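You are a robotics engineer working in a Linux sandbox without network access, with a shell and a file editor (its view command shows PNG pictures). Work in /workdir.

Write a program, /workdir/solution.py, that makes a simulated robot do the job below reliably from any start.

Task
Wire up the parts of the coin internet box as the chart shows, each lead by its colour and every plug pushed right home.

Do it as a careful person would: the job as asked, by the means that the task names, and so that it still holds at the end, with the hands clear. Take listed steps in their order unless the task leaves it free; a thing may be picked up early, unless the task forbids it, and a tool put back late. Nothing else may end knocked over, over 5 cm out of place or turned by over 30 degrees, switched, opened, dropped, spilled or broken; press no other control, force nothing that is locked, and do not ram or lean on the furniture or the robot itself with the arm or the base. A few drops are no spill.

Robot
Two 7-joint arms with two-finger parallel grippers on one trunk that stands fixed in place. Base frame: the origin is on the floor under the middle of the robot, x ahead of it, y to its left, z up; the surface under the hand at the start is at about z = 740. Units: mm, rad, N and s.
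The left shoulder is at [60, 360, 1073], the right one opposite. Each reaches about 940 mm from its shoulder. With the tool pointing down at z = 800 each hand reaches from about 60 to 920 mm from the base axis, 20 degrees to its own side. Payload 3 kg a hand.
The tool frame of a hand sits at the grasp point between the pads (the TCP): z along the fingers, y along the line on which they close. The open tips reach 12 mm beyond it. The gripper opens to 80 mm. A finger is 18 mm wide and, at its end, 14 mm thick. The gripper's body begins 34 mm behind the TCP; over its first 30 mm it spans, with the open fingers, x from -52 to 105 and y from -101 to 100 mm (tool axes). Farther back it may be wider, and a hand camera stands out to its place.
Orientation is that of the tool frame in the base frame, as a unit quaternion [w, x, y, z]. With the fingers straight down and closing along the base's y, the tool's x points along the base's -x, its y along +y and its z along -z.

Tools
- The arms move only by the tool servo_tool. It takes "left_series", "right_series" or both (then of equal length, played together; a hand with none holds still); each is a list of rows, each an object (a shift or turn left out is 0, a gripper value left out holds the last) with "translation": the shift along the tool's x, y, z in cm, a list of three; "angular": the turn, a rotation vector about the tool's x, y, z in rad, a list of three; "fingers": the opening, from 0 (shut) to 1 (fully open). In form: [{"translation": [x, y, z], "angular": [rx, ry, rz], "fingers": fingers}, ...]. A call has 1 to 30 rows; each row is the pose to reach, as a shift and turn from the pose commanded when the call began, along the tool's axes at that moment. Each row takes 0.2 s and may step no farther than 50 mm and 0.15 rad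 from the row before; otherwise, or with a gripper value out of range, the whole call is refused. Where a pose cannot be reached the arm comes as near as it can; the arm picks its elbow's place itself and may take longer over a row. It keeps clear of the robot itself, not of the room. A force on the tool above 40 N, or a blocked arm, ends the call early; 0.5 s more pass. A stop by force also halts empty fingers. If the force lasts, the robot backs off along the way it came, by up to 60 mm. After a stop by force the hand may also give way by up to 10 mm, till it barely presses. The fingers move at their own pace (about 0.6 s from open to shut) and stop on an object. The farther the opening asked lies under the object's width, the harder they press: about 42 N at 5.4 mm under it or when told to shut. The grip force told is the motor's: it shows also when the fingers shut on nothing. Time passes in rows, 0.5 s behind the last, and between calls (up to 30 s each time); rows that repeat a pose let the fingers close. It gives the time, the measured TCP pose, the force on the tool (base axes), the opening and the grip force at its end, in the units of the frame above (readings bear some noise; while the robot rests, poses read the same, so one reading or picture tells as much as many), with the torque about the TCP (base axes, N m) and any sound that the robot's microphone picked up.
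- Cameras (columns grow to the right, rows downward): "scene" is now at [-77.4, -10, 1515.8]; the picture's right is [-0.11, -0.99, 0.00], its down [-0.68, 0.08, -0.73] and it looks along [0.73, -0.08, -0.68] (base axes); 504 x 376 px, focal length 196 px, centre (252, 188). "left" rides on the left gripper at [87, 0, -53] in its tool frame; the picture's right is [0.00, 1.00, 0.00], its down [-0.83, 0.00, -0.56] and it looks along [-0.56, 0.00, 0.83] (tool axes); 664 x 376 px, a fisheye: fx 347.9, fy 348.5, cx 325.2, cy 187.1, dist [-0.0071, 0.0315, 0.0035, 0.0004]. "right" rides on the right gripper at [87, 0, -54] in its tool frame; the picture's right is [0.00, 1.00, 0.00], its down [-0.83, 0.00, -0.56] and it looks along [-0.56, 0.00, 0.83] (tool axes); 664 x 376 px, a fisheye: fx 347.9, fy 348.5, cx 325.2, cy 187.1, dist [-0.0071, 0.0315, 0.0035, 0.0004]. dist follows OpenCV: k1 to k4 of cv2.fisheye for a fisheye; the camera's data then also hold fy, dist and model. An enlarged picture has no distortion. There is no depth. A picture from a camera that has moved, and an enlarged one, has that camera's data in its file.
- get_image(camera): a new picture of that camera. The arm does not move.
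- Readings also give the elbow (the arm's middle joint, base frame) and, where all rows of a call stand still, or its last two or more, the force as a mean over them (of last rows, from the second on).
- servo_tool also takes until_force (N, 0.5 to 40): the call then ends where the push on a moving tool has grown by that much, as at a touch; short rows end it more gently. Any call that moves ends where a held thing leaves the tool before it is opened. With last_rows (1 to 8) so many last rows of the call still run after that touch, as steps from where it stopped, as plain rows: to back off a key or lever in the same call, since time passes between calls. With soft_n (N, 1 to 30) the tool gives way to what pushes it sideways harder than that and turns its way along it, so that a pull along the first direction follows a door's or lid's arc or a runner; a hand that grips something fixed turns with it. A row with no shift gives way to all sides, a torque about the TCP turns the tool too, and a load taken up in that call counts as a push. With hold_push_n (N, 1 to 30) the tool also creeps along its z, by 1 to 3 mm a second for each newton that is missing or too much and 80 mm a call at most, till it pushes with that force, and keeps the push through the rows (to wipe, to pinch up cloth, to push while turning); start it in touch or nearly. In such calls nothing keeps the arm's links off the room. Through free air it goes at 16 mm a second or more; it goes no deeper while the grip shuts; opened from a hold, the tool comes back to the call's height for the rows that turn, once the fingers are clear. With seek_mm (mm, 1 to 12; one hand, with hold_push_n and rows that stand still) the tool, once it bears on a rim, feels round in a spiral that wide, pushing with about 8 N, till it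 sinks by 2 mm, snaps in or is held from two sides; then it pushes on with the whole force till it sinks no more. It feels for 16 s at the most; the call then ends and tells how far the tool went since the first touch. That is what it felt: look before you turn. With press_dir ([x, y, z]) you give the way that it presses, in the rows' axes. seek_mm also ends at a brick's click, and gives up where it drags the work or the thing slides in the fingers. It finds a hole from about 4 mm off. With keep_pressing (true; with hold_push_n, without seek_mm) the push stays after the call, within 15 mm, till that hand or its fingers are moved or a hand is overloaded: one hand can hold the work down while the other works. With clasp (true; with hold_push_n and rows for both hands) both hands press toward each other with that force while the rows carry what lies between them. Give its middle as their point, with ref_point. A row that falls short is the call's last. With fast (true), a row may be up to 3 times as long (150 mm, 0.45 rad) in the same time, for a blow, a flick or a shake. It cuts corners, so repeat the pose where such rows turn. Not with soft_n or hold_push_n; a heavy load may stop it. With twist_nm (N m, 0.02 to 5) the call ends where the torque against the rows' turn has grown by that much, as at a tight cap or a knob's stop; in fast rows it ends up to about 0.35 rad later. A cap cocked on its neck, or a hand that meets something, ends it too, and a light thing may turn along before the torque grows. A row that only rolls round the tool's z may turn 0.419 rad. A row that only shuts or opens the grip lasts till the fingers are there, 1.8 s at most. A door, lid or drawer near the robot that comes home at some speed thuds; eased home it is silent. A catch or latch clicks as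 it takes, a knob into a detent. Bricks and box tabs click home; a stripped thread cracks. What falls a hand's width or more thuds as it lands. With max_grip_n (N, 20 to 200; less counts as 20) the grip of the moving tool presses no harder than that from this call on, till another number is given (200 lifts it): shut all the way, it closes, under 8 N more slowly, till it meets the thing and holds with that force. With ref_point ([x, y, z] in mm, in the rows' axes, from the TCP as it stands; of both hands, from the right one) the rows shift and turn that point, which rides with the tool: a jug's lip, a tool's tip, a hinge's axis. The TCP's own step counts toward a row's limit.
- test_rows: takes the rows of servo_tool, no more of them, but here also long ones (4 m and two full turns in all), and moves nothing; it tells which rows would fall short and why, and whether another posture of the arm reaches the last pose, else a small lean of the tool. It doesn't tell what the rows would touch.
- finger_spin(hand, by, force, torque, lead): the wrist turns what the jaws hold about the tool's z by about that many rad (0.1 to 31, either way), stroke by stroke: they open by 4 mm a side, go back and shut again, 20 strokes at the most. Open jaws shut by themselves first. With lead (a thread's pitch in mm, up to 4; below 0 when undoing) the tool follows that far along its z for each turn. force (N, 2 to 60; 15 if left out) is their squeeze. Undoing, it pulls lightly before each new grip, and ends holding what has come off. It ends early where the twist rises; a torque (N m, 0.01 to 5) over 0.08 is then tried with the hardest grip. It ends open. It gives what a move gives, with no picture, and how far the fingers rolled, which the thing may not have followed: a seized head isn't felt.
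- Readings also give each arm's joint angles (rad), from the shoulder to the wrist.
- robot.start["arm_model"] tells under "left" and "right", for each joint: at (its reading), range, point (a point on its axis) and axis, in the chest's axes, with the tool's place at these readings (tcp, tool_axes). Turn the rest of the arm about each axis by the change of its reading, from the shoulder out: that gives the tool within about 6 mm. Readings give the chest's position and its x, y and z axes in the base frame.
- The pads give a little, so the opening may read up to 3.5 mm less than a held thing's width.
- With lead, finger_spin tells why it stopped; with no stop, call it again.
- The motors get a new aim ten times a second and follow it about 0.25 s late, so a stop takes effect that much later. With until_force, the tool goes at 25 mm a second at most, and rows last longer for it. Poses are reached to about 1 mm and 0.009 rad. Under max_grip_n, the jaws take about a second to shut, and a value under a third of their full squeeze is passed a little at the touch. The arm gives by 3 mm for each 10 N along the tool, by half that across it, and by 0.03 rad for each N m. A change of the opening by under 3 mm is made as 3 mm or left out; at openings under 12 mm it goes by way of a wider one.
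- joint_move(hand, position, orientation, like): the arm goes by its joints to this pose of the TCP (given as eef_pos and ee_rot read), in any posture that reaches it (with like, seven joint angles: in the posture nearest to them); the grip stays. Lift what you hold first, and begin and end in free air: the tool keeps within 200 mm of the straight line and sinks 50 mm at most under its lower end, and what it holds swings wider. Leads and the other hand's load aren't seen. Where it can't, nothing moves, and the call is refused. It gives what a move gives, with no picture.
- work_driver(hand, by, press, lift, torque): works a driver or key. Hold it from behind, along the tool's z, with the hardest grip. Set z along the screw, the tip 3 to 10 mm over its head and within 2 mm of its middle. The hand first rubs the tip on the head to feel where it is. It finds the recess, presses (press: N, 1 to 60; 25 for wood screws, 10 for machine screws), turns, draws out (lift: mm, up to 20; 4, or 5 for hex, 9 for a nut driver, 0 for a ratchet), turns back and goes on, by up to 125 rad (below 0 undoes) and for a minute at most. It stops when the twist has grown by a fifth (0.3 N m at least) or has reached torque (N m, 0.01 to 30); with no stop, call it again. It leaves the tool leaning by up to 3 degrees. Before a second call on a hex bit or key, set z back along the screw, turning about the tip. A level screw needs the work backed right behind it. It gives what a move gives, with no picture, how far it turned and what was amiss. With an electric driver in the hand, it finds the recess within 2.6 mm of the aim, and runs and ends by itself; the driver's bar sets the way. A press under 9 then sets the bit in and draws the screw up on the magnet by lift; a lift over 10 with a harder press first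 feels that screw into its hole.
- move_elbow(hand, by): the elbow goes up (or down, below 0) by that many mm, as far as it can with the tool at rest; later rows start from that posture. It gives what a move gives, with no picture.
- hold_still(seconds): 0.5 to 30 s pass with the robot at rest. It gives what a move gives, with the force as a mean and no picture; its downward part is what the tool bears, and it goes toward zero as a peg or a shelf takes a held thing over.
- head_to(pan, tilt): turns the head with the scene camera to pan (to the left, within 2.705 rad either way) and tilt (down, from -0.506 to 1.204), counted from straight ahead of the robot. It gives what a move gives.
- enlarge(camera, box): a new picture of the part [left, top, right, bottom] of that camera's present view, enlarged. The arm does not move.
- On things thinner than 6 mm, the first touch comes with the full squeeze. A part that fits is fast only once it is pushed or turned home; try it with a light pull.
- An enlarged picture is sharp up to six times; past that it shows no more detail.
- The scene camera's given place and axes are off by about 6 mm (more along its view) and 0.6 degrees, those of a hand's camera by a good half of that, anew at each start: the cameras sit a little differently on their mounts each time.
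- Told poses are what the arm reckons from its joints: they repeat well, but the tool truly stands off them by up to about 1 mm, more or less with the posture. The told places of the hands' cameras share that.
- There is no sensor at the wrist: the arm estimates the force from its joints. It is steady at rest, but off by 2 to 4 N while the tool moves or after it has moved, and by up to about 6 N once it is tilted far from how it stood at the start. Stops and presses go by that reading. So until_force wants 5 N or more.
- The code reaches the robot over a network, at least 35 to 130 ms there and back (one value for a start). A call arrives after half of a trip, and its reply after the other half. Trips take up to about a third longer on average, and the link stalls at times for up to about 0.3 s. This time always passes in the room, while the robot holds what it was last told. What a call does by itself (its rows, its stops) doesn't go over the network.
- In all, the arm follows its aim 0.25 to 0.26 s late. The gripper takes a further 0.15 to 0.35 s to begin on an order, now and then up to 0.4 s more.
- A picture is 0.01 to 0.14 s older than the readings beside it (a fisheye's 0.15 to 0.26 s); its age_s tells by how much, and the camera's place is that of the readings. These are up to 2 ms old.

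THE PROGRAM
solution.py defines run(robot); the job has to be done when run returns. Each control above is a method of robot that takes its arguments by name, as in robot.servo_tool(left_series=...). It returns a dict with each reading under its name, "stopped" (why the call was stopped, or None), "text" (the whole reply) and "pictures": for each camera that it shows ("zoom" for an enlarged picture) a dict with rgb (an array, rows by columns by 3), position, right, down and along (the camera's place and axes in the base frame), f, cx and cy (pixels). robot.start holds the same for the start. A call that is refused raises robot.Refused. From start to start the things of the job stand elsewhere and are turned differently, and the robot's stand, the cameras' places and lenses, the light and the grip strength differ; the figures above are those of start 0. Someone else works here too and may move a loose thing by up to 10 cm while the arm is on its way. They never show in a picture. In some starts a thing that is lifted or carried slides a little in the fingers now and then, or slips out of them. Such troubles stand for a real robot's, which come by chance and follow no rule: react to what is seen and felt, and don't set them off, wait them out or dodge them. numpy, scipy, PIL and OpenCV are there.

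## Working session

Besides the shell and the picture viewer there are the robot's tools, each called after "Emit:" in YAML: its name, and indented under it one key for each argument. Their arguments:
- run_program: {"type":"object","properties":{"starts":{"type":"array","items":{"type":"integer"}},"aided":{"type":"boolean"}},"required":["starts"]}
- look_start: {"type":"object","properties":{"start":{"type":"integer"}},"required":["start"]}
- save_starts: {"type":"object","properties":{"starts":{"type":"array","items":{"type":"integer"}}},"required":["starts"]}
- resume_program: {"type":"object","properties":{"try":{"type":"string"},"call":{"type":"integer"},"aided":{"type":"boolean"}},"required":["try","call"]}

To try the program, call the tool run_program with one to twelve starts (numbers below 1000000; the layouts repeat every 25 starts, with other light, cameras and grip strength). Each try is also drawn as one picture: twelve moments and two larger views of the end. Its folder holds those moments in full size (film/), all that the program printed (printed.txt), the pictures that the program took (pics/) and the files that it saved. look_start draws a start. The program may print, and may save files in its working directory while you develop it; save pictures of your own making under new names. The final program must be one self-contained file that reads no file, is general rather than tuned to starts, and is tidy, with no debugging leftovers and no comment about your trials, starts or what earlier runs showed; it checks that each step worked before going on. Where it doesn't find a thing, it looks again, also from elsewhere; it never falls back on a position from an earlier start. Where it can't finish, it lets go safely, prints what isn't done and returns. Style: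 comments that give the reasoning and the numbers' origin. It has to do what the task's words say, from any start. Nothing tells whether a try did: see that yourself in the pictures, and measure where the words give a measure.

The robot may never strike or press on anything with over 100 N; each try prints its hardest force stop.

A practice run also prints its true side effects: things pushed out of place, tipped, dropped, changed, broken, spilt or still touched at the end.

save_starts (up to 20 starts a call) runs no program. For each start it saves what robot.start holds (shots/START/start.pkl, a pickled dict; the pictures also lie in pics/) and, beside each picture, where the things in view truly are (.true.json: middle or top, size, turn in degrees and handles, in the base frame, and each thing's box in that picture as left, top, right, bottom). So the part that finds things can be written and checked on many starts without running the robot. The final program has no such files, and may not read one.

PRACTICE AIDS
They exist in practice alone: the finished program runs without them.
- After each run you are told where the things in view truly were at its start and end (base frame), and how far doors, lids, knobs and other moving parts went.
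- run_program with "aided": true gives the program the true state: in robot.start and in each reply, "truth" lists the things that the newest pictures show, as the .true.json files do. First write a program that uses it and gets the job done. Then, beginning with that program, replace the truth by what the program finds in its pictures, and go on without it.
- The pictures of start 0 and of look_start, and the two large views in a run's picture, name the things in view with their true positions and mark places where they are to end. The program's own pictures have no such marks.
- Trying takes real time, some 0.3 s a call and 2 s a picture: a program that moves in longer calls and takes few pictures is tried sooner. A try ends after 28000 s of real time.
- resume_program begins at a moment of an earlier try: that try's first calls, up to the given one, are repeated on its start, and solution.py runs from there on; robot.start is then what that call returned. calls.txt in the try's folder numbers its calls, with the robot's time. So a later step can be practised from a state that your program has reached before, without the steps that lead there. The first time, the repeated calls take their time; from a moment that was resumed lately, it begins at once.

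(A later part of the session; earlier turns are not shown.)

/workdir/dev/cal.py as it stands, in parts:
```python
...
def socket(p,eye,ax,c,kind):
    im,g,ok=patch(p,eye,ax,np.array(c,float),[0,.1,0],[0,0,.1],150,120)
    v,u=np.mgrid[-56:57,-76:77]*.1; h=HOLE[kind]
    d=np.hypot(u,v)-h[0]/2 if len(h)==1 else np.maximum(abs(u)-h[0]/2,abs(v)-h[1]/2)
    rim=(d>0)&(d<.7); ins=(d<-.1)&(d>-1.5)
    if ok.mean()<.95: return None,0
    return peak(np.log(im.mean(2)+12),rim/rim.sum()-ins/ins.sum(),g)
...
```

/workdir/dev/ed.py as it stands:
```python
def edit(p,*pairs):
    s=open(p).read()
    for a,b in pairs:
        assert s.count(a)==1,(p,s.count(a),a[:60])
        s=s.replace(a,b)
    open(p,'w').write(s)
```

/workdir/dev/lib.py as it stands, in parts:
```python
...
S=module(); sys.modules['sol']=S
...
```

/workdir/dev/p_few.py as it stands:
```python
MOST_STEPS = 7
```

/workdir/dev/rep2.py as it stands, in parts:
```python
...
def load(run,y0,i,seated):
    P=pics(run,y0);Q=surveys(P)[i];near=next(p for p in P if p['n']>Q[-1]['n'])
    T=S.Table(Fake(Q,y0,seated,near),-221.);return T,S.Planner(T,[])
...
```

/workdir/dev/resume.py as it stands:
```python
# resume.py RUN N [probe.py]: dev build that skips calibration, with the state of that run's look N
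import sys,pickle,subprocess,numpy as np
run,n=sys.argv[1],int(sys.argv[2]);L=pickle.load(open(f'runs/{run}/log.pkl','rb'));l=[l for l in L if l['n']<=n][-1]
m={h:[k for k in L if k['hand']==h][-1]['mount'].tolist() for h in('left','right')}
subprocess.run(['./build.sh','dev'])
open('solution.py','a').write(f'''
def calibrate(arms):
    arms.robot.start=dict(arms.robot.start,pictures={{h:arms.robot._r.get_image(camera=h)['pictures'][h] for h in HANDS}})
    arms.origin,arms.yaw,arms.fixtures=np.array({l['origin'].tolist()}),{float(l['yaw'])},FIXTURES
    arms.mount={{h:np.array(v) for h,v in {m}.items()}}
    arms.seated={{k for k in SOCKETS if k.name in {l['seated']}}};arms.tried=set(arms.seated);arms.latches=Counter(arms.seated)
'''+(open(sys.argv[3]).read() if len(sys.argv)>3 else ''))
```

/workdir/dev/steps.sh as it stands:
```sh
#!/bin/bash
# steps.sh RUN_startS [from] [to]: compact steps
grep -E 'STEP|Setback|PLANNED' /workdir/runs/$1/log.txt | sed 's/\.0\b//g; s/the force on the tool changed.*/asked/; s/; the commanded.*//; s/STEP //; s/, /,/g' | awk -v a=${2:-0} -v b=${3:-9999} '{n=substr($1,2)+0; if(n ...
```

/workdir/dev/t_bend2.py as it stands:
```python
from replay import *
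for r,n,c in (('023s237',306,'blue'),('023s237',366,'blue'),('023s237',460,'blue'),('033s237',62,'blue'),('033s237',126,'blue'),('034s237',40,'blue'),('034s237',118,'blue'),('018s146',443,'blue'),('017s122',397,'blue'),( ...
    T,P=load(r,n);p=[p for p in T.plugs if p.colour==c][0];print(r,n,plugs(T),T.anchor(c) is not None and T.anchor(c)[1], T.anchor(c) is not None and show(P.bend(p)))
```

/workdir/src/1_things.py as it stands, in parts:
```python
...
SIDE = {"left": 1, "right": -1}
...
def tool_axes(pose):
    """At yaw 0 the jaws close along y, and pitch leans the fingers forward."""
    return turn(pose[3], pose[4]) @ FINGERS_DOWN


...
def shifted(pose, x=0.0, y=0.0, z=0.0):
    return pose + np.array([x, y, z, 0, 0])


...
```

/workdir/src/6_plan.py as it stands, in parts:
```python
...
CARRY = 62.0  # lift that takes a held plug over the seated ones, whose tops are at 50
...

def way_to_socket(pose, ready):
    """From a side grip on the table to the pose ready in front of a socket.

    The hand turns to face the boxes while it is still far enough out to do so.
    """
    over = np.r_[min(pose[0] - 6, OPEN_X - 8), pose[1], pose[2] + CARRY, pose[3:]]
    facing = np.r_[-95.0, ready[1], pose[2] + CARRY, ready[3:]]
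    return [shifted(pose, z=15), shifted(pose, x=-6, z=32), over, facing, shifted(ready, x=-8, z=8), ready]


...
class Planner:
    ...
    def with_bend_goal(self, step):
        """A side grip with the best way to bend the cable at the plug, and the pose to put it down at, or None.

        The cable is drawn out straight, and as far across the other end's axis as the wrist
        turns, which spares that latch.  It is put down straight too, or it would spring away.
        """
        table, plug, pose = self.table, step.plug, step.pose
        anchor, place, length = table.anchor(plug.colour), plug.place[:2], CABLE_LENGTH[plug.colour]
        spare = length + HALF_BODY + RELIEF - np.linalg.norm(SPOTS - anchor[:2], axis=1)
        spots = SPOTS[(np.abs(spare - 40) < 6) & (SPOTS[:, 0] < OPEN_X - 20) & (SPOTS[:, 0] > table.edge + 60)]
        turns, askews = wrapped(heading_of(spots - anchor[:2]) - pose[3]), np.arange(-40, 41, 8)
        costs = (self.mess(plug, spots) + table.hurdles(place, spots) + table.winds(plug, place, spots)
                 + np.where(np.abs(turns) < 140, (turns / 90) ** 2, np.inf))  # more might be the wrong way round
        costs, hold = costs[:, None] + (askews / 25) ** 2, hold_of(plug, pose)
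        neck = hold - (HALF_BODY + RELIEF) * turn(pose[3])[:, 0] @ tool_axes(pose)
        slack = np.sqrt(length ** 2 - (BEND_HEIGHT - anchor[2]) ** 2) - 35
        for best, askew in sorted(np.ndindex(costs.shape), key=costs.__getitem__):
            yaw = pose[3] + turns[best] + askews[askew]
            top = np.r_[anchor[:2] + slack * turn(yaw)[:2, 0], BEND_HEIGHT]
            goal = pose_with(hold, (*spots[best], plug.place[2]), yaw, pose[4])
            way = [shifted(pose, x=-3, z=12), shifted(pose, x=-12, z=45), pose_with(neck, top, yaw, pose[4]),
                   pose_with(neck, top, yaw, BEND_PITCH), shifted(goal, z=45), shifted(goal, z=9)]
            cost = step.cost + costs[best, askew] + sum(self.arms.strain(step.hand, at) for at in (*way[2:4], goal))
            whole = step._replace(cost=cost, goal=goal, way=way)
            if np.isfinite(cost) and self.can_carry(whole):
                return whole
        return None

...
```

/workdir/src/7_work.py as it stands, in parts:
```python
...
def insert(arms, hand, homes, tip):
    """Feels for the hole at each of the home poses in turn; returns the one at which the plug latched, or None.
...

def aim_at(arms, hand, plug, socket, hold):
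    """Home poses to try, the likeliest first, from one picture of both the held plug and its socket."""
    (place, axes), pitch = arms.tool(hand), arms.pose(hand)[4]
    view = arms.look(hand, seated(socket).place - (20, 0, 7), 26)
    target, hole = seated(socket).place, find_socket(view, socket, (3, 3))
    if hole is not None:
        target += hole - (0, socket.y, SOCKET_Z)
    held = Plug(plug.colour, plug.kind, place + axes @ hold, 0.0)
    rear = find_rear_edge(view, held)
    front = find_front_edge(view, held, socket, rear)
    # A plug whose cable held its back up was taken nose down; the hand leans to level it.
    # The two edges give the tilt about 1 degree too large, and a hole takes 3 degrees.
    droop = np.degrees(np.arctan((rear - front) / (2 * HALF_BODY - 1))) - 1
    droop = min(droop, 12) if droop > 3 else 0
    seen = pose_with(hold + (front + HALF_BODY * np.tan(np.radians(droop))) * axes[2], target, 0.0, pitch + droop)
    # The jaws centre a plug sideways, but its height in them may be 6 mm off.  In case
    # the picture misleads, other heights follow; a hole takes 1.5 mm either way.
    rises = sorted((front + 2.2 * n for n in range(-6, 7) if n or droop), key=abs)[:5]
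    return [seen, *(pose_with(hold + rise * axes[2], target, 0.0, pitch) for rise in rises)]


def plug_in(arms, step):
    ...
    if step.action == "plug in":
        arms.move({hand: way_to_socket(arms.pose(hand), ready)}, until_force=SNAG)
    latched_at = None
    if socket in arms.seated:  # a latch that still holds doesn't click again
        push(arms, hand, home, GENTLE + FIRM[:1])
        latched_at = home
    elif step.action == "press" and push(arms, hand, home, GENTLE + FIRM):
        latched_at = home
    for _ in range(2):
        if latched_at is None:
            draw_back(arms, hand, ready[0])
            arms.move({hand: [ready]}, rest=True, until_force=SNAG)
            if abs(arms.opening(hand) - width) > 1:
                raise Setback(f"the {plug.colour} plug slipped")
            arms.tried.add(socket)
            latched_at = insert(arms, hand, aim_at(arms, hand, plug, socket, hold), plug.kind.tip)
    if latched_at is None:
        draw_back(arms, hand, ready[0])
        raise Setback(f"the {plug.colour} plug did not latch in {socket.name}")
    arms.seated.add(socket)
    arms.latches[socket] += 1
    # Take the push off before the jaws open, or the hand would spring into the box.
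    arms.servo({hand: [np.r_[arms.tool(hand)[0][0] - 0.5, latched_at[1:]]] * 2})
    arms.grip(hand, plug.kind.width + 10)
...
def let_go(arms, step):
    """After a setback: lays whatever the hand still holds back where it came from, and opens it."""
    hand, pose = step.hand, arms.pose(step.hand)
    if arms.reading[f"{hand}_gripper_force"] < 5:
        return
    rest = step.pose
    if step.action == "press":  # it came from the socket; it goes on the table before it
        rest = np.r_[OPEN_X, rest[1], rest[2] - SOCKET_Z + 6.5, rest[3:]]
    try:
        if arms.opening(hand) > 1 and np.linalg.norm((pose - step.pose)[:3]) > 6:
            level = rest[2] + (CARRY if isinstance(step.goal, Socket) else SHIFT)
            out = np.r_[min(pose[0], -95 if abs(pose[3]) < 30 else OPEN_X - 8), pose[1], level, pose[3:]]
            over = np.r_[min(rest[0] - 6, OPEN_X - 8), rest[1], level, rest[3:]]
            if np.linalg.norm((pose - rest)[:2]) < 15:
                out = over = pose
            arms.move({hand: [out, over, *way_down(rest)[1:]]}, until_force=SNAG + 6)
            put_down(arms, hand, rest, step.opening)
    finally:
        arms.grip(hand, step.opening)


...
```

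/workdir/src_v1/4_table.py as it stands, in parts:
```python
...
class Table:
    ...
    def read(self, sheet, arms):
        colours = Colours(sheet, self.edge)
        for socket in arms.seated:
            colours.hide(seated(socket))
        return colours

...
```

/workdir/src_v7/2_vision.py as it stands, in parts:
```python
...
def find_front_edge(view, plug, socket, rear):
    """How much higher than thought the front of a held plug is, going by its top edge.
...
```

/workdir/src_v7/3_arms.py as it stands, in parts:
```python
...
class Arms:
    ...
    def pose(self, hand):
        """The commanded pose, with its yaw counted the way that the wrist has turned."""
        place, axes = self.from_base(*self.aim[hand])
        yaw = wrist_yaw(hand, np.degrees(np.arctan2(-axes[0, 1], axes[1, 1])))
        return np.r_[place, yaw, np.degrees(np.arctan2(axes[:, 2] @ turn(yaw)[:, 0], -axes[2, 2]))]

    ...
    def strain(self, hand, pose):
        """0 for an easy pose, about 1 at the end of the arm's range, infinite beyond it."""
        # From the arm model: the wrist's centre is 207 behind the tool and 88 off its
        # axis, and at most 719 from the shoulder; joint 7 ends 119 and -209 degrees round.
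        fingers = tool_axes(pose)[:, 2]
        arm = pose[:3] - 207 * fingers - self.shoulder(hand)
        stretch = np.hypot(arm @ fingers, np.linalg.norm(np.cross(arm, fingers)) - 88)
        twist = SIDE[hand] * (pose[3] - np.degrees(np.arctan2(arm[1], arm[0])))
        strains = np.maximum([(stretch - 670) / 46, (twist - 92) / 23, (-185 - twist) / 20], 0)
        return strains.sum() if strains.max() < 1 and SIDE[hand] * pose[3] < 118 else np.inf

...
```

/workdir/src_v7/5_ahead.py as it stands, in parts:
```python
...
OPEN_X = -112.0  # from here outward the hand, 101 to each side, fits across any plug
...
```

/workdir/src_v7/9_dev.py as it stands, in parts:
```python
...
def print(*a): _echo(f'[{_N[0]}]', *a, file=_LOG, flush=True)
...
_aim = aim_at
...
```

```bash
cd /workdir; cat > dev/t_reach.py <<'E'
from lib import *
import glob
rows=[]
for f in sorted(glob.glob('runs/0[123]*_start*/log.txt')):
    if int(f[5:8])<17: continue
    t=open(f).read().split('\n');c=[x for x in t if ' CAL ' in x]
    org=np.array(re.search(r'CAL \[(.*?)\]',c[0])[1].split(),float) if c else np.array([790,-65,740.])
    for i,x in enumerate(t):
        m=re.match(r'\[(\d+)\] STEP (plug in|\w+) (\w+) (\w+) (\[.*?\]) (\S+) pose (\[.*?\]) o \d+ c \S+ (.*)',x)
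        if not m: continue
        hand=m[4];pose=np.array(eval(m[7]));sh=S.SHOULDER*(1,S.SIDE[hand],1)-org
        fi=S.tool_axes(pose)[:,2];arm=pose[:3]-207*fi-sh;st=np.hypot(arm@fi,np.linalg.norm(np.cross(arm,fi))-88);tw=S.SIDE[hand]*(pose[3]-np.degrees(np.arctan2(arm[1],arm[0])))
        bad='test:' in t[i+1];J=[y for y in t[i+1:i+6] if 'max_grip' in y]
        j=eval(J[0].split(' J ')[1]) if J and not bad else None
        rows.append((f[5:8]+'s'+f[14:17],m[1],m[2],hand,round(st),round(tw),pose[4],bad and t[i+1].split('(',1)[1][:100],j and round(S.SIDE[hand]*np.degrees(j[2])-tw),m[8] if bad else ''))
print(len(rows))
for r in sorted(rows,key=lambda r:r[5]):
    if r[7] or r[5]<-135: print(*r)
E
python3 dev/t_reach.py | sed 's/ at its end (1 is at the shoulder)//; s/; another.*posture[a-z ]*//' | cut -c1-150; python3 - <<'E'
import pickle,glob
s=pickle.load(open(sorted(glob.glob('/workdir/shots/*/start.pkl'))[0],'rb'))
for h in('left','right'): print([j['range'] for j in s['arm_model'][h]['joints']] if 'joints' in s['arm_model'][h] else str(s['arm_model'][h])[:700])
E
```

```text
1216
019s151 1027 tug right 534 -203 0.0 row 6: joint 7; short by 42.0 mm and 0.367 radNone [-160.0, -132.0, 16.0, 193.0, 0.0]
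019s154 752 tug right 506 -198 0.0 False 382 
018s146 358 plug in right 671 -197 25.0 row 4: joint 2, 7; short by 2.0 mm and 0.192 radNone TIMER ANT
035s237 55 plug in left 632 -195 28.0 row 4: joint 2, 7; short by 2.0 mm and 0.105 radNone TIMER ANT
020s166 421 plug in right 571 -194 25.0 row 5: joint 2, 7; short by 89.0 mm and 0.035 radNone MODEM 12V
035s237 46 plug in left 618 -194 25.0 row 4: joint 2, 7; short by 2.0 mm and 0.105 radNone TIMER ANT
019s151 721 tug right 553 -193 0.0 row 4: joint 7; short by 1.0 mm and 0.122 radNone [-152.0, -108.0, 16.0, 184.0, 0.0]
019s155 573 plug in right 643 -192 25.0 row 4: joint 2, 7; short by 2.0 mm and 0.227 radNone POWER UNIT 5V
018s146 403 plug in right 663 -187 25.0 row 4: joint 2, 7; short by 2.0 mm and 0.367 radNone TIMER ANT
032s237 50 plug in left 622 -185 25.0 False -10 
017s122 905 roll left 451 -184 -37.0 False 35 
019s151 486 tug right 515 -179 0.0 row 4: joint 7; short by 2.0 mm and 0.279 radNone [-176.0, -156.0, 16.0, 209.0, 0.0]
019s151 811 tug right 521 -179 0.0 row 4: joint 7; short by 2.0 mm and 0.297 radNone [-176.0, -156.0, 16.0, 205.0, 0.0]
023s237 773 roll left 573 -177 -37.0 row 6: joint 7; short by 114.0 mm and 1.449 radNone [-139.0, 111.0, 20.0, -214.0, 33.0]
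019s154 825 tug right 508 -176 0.0 row 4: joint 7; short by 2.0 mm and 0.332 radNone [-160.0, -132.0, 16.0, 136.0, 0.0]
035s237 86 plug in left 595 -172 25.0 False -17 
035s237 133 plug in left 616 -169 25.0 False -9 
023s237 613 roll right 694 -166 33.0 row 4: joint 2, 7; short by 5.0 mm and 0.785 radNone [-144.0, 13.0, 19.0, 172.0, -37.0]
036s237 25 bend right 652 -166 25.0 row 4: joint 2, 7; short by 5.0 mm and 0.698 radNone [-141.0, -69.0, 17.0, 223.0, 25.0]
017s108 751 fetch left 583 -165 -36.0 row 4: joint 7; short by 1.0 mm and 0.209 radNone [-189.0, 82.0, 24.0, -172.0, -36.0]
036s237 34 plug in right 652 -165 25.0 row 4: joint 2, 7; short by 5.0 mm and 0.75 radNone TIMER ANT
017s108 655 fetch left 589 -164 -33.0 row 4: joint 7; short by 2.0 mm and 0.332 radNone [-187.0, 83.0, 24.0, -172.0, -33.0]
036s237 87 bend right 645 -159 25.0 row 5: joint 2, 7; short by 1.0 mm and 0.14 radNone [-149.0, -69.0, 17.0, 222.0, 25.0]
036s237 96 plug in right 644 -159 25.0 False 330 
023s237 273 plug in right 608 -158 25.0 False 290 
017s108 581 fetch left 584 -157 -36.0 row 4: joint 7; short by 2.0 mm and 0.367 radNone [-189.0, 82.0, 24.0, -165.0, -36.0]
018s146 823 roll right 674 -157 33.0 False 311 
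017s108 509 fetch left 591 -156 -33.0 row 4: joint 7; short by 3.0 mm and 0.471 radNone [-187.0, 83.0, 24.0, -165.0, -33.0]
017s108 544 fetch left 587 -149 -36.0 False None 
018s146 861 roll right 657 -149 33.0 False 292 
017s108 452 fetch left 594 -148 -33.0 False None 
017s108 701 fetch left 594 -148 -33.0 False None 
017s122 819 tug left 503 -147 0.0 False 44 
017s108 472 fetch right 642 -146 -33.0 row 4: joint 7; short by 5.0 mm and 0.838 radNone [-187.0, 83.0, 24.0, 202.0, -33.0]
017s108 558 fetch right 636 -146 -36.0 row 4: joint 7; short by 4.0 mm and 0.768 radNone [-189.0, 82.0, 24.0, 202.0, -36.0]
017s108 711 fetch right 642 -146 -33.0 row 4: joint 7; short by 5.0 mm and 0.838 radNone [-187.0, 83.0, 24.0, 202.0, -33.0]
023s237 753 roll right 677 -144 33.0 False 293 
023s237 292 plug in left 714 -142 25.0 False -7 
023s237 924 roll right 512 -140 -37.0 False 232 
017s108 518 fetch right 647 -138 -33.0 row 5: joint 7; short by 18.0 mm and 0.628 radNone [-187.0, 83.0, 24.0, 195.0, -33.0]
017s108 590 fetch right 642 -137 -36.0 row 5: joint 7; short by 16.0 mm and 0.541 radNone [-189.0, 82.0, 24.0, 195.0, -36.0]
017s108 664 fetch right 652 -130 -33.0 row 5: joint 7; short by 23.0 mm and 0.785 radNone [-187.0, 83.0, 24.0, 188.0, -33.0]
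017s108 760 fetch right 649 -129 -36.0 row 5: joint 7; short by 21.0 mm and 0.716 radNone [-189.0, 82.0, 24.0, 188.0, -36.0]
{'at': [0.32934, -0.0747, 0.07784, 2.26369, 0.00716, 0.9526, 0.40282], 'range': [[-2.86234, 2.86234], [-1.72788, 1.72788], [-2.86234, 2.86234], [0.10472, 3.03687], [-2.86234, 2.86234], [-0.57596, 3.12414], [-3.64774, 2.07694]], 'point': [[60.0, 360.0, 0.0], [60.0, 360.0, 0.0], [37.7, 367.6, 315.1], [113.2, 335.0, 321.3], [444.8, 193.1, 165.8], [444.8, 193.1, 165.8], [525.7, 158.6, 58.8]], 'axis': [[0.0, 0.0, -1.0], [0.3234, 0.9463, 0.0], [0.0707, -0.0241, -0.9972], [0.3958, 0.9183, 0.0058], [-0.7496, 0.3194, 0.5798], [0.392, 0.9199, 0.0], [0.0003, -0.0002, 1.0]], 'slides': [False, False, False, False, False, False, False], 'tcp': [525.7, 158.6, -41.2], 'tool_axes': [[-1.0, 0.0, 0.0003], [0.0
{'at': [0.07121, -0.08936, 0.04206, 2.25409, 0.00454, 0.97704, 0.11065], 'range': [[-2.86234, 2.86234], [-1.72788, 1.72788], [-2.86234, 2.86234], [0.10472, 3.03687], [-2.86234, 2.86234], [-0.57596, 3.12414], [-3.64774, 2.07694]], 'point': [[60.0, -360.0, 0.0], [60.0, -360.0, 0.0], [31.9, -362.0, 314.7], [113.5, -352.7, 322.1], [475.6, -312.1, 175.5], [475.6, -312.1, 175.5], [563.1, -302.4, 68.5]], 'axis': [[0.0, 0.0, 1.0], [-0.0711, 0.9975, 0.0], [-0.089, -0.0063, 0.996], [-0.1128, 0.9936, -0.0038], [0.8236, 0.0914, -0.5597], [-0.1103, 0.9939, 0.0], [-0.0003, 0.0, -1.0]], 'slides': [False, False, False, False, False, False, False], 'tcp': [563.0, -302.4, -31.5], 'tool_axes': [[-1.0, 0.0002, 
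```

```bash
cd /workdir; grep -n "OPEN_X =" -B2 src/*.py; python3 - <<'E'
import sys;sys.path.insert(0,'dev')
from ed import edit
edit('src/3_arms.py',('''        # axis, and at most 719 from the shoulder; joint 7 ends 119 and -209 degrees round.
''','''        # axis, and at most 719 from the shoulder; joint 7 ends 119 and -209 degrees round.
        # Toward the second end the elbow swings out, the more so if the arm is stretched or the hand leans back.
'''),('''        strains = np.maximum([(stretch - 670) / 46, (twist - 92) / 23, (-185 - twist) / 20], 0)
''','''        swing = 0.4 * max(stretch - 600, 0) + 0.9 * max(-pose[4], 0)
        strains = np.maximum([(stretch - 670) / 46, (twist - 92) / 23, (swing - 162 - twist) / 20], 0)
'''))
edit('src/6_plan.py',("np.arange(-40, 41, 8)","np.arange(-64, 65, 8)"),('''def way_to_socket(pose, ready):
    """From a side grip on the table to the pose ready in front of a socket.

    The hand turns to face the boxes while it is still far enough out to do so.
    """
    over = np.r_[min(pose[0] - 6, OPEN_X - 8), pose[1], pose[2] + CARRY, pose[3:]]
    facing = np.r_[-95.0, ready[1], pose[2] + CARRY, ready[3:]]
    return [shifted(pose, z=15), shifted(pose, x=-6, z=32), over, facing, shifted(ready, x=-8, z=8), ready]
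''','''def room_to_turn(pose, height):
    """That pose at a height, and far enough out for the hand to turn and face the boxes.

    Turned beyond a right angle, its camera stands out toward them.
    """
    return np.r_[min(pose[0] - 6, OPEN_X - 8 - 0.6 * max(abs(pose[3]) - 90, 0)), pose[1], height, pose[3:]]


def way_to_socket(pose, ready):
    """From a side grip on the table to the pose ready in front of a socket."""
    over, facing = room_to_turn(pose, pose[2] + CARRY), np.r_[-95.0, ready[1], pose[2] + CARRY, ready[3:]]
    return [shifted(pose, z=15), shifted(pose, x=-6, z=32), over, facing, shifted(ready, x=-8, z=8), ready]
'''))
edit('src/7_work.py',('''            over = np.r_[min(rest[0] - 6, OPEN_X - 8), rest[1], level, rest[3:]]
''','''            over = room_to_turn(rest, level)
'''),('''def aim_at(arms, hand, plug, socket, hold):
    """Home poses to try, the likeliest first, from one picture of both the held plug and its socket."""
''','''def aim_at(arms, hand, plug, socket, hold, again):
    """Home poses to try, the likeliest first, from one picture of both the held plug and its socket."""
'''),('''    front = find_front_edge(view, held, socket, rear)
''','''    # A shadow can pass for the front edge.  If that has misled once, a raised plug's nose was on the table.
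    front = 0.0 if again and rear > 2.5 else find_front_edge(view, held, socket, rear)
'''),('''    for _ in range(2):
        if latched_at is None:''','''    for again in (False, True):
        if latched_at is None:'''),("aim_at(arms, hand, plug, socket, hold), plug.kind.tip)","aim_at(arms, hand, plug, socket, hold, again), plug.kind.tip)"))
edit('src/9_dev.py',("def aim_at(arms, hand, plug, socket, hold):\n    hs = _aim(arms, hand, plug, socket, hold);","def aim_at(arms, hand, plug, socket, hold, again):\n    hs = _aim(arms, hand, plug, socket, hold, again);"))
E
./build.sh dev;  python3 dev/t_bend2.py; awk 'length>120{print FILENAME": "FNR}' src/[1-8]*.py
```

```text
src/5_ahead.py-4-# place here may be an array of places, so that all spots for a plug are rated at once.
src/5_ahead.py-5-
src/5_ahead.py:6:OPEN_X = -112.0  # from here outward the hand, 101 to each side, fits across any plug
2079 solution.py
023s237 306 b(-189,-45|-180|1.0) w(-159,31|79|0.9) y(-196,83|78|1.1) 180.0 bend blue left [-189, -45] c3.7 [-185, -44, 17, -168, 25] o37 [-134, -69, 17, -119, 25]
023s237 366 b(-134,-42|172|1.1|c0.03) y(-196,84|78|1.1|c0.03) 180.0 NONE
023s237 460 b(-152,-10|64|0.9|c0.07) 180.0 bend blue left [-152, -10] c4.2 [-154, -13, 19, 64, 25] o31 [-135, 428, 19, 103, 25]
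033s237 62 b(-98,-21|91|0.9|c0.08) 180.0 NONE
033s237 126 b(-121,-18|84|0.9|c0.09) 180.0 bend blue left [-121, -18] c19.4 [-123, -27, 20, 60, 31] o43 [-134, 423, 20, 103, 31]
034s237 40 b(-122,-20|133|1.1|c0.06) y(-196,82|78|1.1) 180.0 NONE
034s237 118 b(-159,-11|114|1.0|c0.09) 180.0 NONE
018s146 443 b(-166,42|-118|1.1) 180.0 bend blue left [-166, 42] c1.1 [-164, 46, 17, -118, 25] o31 [-150, -69, 17, -122, 25]
017s122 397 b(-123,148|-101|1.1) 180.0 bend blue left [-123, 148] c10.0 [-122, 152, 17, -101, 25] o31 [-150, -68, 17, -114, 25]
017s122 415 b(-172,58|-133|1.1) 180.0 bend blue left [-172, 58] c1.0 [-169, 60, 17, -133, 25] o31 [-150, -68, 17, -114, 25]
016s117 313 y(-200,-388|-84|0.9) y(-104,36|112|0.8|c0.23) False False
016s108 479 wU(-174,-250|-87|1.0) -78.0 bend white right [-174, -250] c12.2 [-174, -246, 19, -75, 25] o39 [-143, -308, 19, -98, 25]
```

```bash
cd /workdir; python3 - <<'E'
import sys;sys.path.insert(0,'dev')
from ed import edit
edit('src/6_plan.py',("np.arange(-64, 65, 8)","np.arange(-90, 91, 10)"),("(askews / 25) ** 2, hold_of","(askews / 35) ** 2, hold_of"))
E
./build.sh dev; time python3 dev/t_bend2.py | cut -c1-200; python3 dev/resume.py 023_start237 366 dev/p_few.py
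```

```text
2079 solution.py
023s237 306 b(-189,-45|-180|1.0) w(-159,31|79|0.9) y(-196,83|78|1.1) 180.0 bend blue left [-189, -45] c3.4 [-185, -44, 17, -168, 25] o37 [-134, -69, 17, -121, 25]
023s237 366 b(-134,-42|172|1.1|c0.03) y(-196,84|78|1.1|c0.03) 180.0 bend blue right [-134, -42] c8.5 [-130, -43, 17, 148, 25] o43 [-148, -73, 17, 166, 25]
023s237 460 b(-152,-10|64|0.9|c0.07) 180.0 bend blue left [-152, -10] c4.0 [-154, -13, 19, 64, 25] o31 [-135, 428, 19, 101, 25]
033s237 62 b(-98,-21|91|0.9|c0.08) 180.0 NONE
033s237 126 b(-121,-18|84|0.9|c0.09) 180.0 bend blue left [-121, -18] c19.2 [-123, -27, 20, 60, 31] o43 [-134, 423, 20, 101, 31]
034s237 40 b(-122,-20|133|1.1|c0.06) y(-196,82|78|1.1) 180.0 bend blue right [-122, -20] c9.6 [-121, -24, 17, 109, 25] o43 [-148, -73, 17, 166, 25]
034s237 118 b(-159,-11|114|1.0|c0.09) 180.0 bend blue right [-159, -11] c8.1 [-157, -15, 17, 114, 25] o31 [-148, -73, 17, 166, 25]
018s146 443 b(-166,42|-118|1.1) 180.0 bend blue left [-166, 42] c1.1 [-164, 46, 17, -118, 25] o31 [-150, -69, 17, -124, 25]
017s122 397 b(-123,148|-101|1.1) 180.0 bend blue left [-123, 148] c10.0 [-122, 152, 17, -101, 25] o31 [-150, -68, 17, -114, 25]
017s122 415 b(-172,58|-133|1.1) 180.0 bend blue left [-172, 58] c1.0 [-169, 60, 17, -133, 25] o31 [-150, -68, 17, -114, 25]
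016s117 313 y(-200,-388|-84|0.9) y(-104,36|112|0.8|c0.23) False False
016s108 479 wU(-174,-250|-87|1.0) -78.0 bend white right [-174, -250] c11.7 [-174, -246, 19, -75, 25] o39 [-144, -308, 19, -94, 25]
2079 solution.py
real	0m19.024s
user	0m19.033s
sys	0m0.321s
```

Emit:
resume_program:
  try: "023_start237"
  call: 366

```text
start 237: the program ran to its end; ended at 1111 s after 128 calls; force stops 0; side effects: none; picture: runs/037_start237/film.png
truly, at the start (base frame, mm): blue lead middle [663.0, 41.0, 743.0]; blue plug middle [660.0, 208.0, 746.0], turned 1.0 degrees; blue plug middle [666.0, -126.0, 746.0], turned -179.0 degrees; yellow lead middle [605.0, -188.0, 742.0]; yellow plug middle [595.0, 109.0, 746.0], turned 2.0 degrees; yellow plug middle [615.0, -485.0, 746.0], turned -178.0 degrees; white lead middle [700.0, -263.0, 743.0]; white plug middle [699.0, -107.0, 746.0], turned 0.0 degrees; white plug middle [702.0, -418.0, 746.0], turned -180.0 degrees; red lead middle [677.0, -386.0, 743.0]; red plug middle [688.0, -231.0, 746.0], turned -5.0 degrees; red plug middle [666.0, -541.0, 746.0], turned 175.0 degrees; grey lead middle [740.0, 120.0, 746.0]; grey plug middle [739.0, -41.0, 746.0], turned -176.0 degrees
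truly, at the end (base frame, mm): blue lead middle [729.0, -5.0, 780.0]; blue plug middle [777.0, 114.0, 783.0], turned -88.0 degrees; blue plug middle [647.0, -48.0, 747.0], turned 28.0 degrees; yellow lead middle [658.0, -291.0, 753.0]; yellow plug middle [777.0, -91.0, 783.0], turned -90.0 degrees; yellow plug middle [777.0, -480.0, 783.0], turned -91.0 degrees; white lead middle [693.0, -198.0, 768.0]; white plug middle [776.0, -143.0, 783.0], turned -90.0 degrees; white plug middle [775.0, -247.0, 783.0], turned -90.0 degrees; red lead middle [694.0, -368.0, 771.0]; red plug middle [776.0, -303.0, 783.0], turned -90.0 degrees; red plug middle [776.0, -420.0, 783.0], turned -90.0 degrees; grey lead middle [732.0, 125.0, 757.0]; grey plug middle [778.0, 13.0, 783.0], turned -90.0 degrees
```

```bash
cd /workdir; bash dev/steps.sh 037_start237 | cut -c1-130; grep -h "hole\|test:" runs/037_start237/log.txt | cut -c1-120; tail -2 runs/037_start237/log.txt | cut -c1-150
```

```text
[8] plug in blue right [-134,-43] 171 pose [-130,-45,17,147,25] o 43 c 2 TIMER ANT
[14] Setback: the grip on the blue plug reads 12.1 mm
[25] plug in yellow right [-195,83] 78 pose [-196,79,17,78,25] o 31 c 0 TIMER NET
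[51] roll blue right [-136,-52] -178 pose [-136,-49,25,-74,33] o 64 c 5.9 [-129,-16,19,-19,-37]
[69] PLANNED plug in blue right [-162,-4] 154 pose [-159,-5,17,156,25] o 31 c 0 TIMER ANT
[69] Setback: from near by,the blue lead can't be gripped as planned
[77] plug in blue right [-163,-4] 154 pose [-160,-6,17,130,25] o 43 c 13 TIMER ANT
[83] Setback: the grip on the blue plug reads 12.1 mm
[94] tug blue right [-171,-8] 150 pose [-133,-25,13,-15,0] o 24 c 0.6 [-104,12,16,35,0]
[112] fetch blue right [-149,4] 150 pose [-149,3,23,60,25] o 64 c 0.3 [-128,24,23,5,25]
[34] hole [0.  0.1] home -18.3 hold [ 1.  -0.  11.6] droop 0.0
[126] Not plugged in: TIMER ANT
[126] real 382
```

```bash
cd /workdir; ls; wc -l src/*.py; cat build.sh
```

```text
build.sh
dev
pics
runs
shots
solution.py
src
src_v1
src_v2
src_v3
src_v5
src_v6
src_v7
start0
   196 src/1_things.py
   332 src/2_vision.py
   300 src/3_arms.py
   234 src/4_table.py
   145 src/5_ahead.py
   499 src/6_plan.py
   308 src/7_work.py
    65 src/9_dev.py
  2079 total
#!/bin/bash
# build.sh dev | final
cd /workdir
if [ "$1" = final ]; then cat src/[1-8]_*.py > solution.py; else cat src/[1-9]_*.py > solution.py; fi
python3 -c "import ast;ast.parse(open('solution.py').read())" && wc -l solution.py
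```

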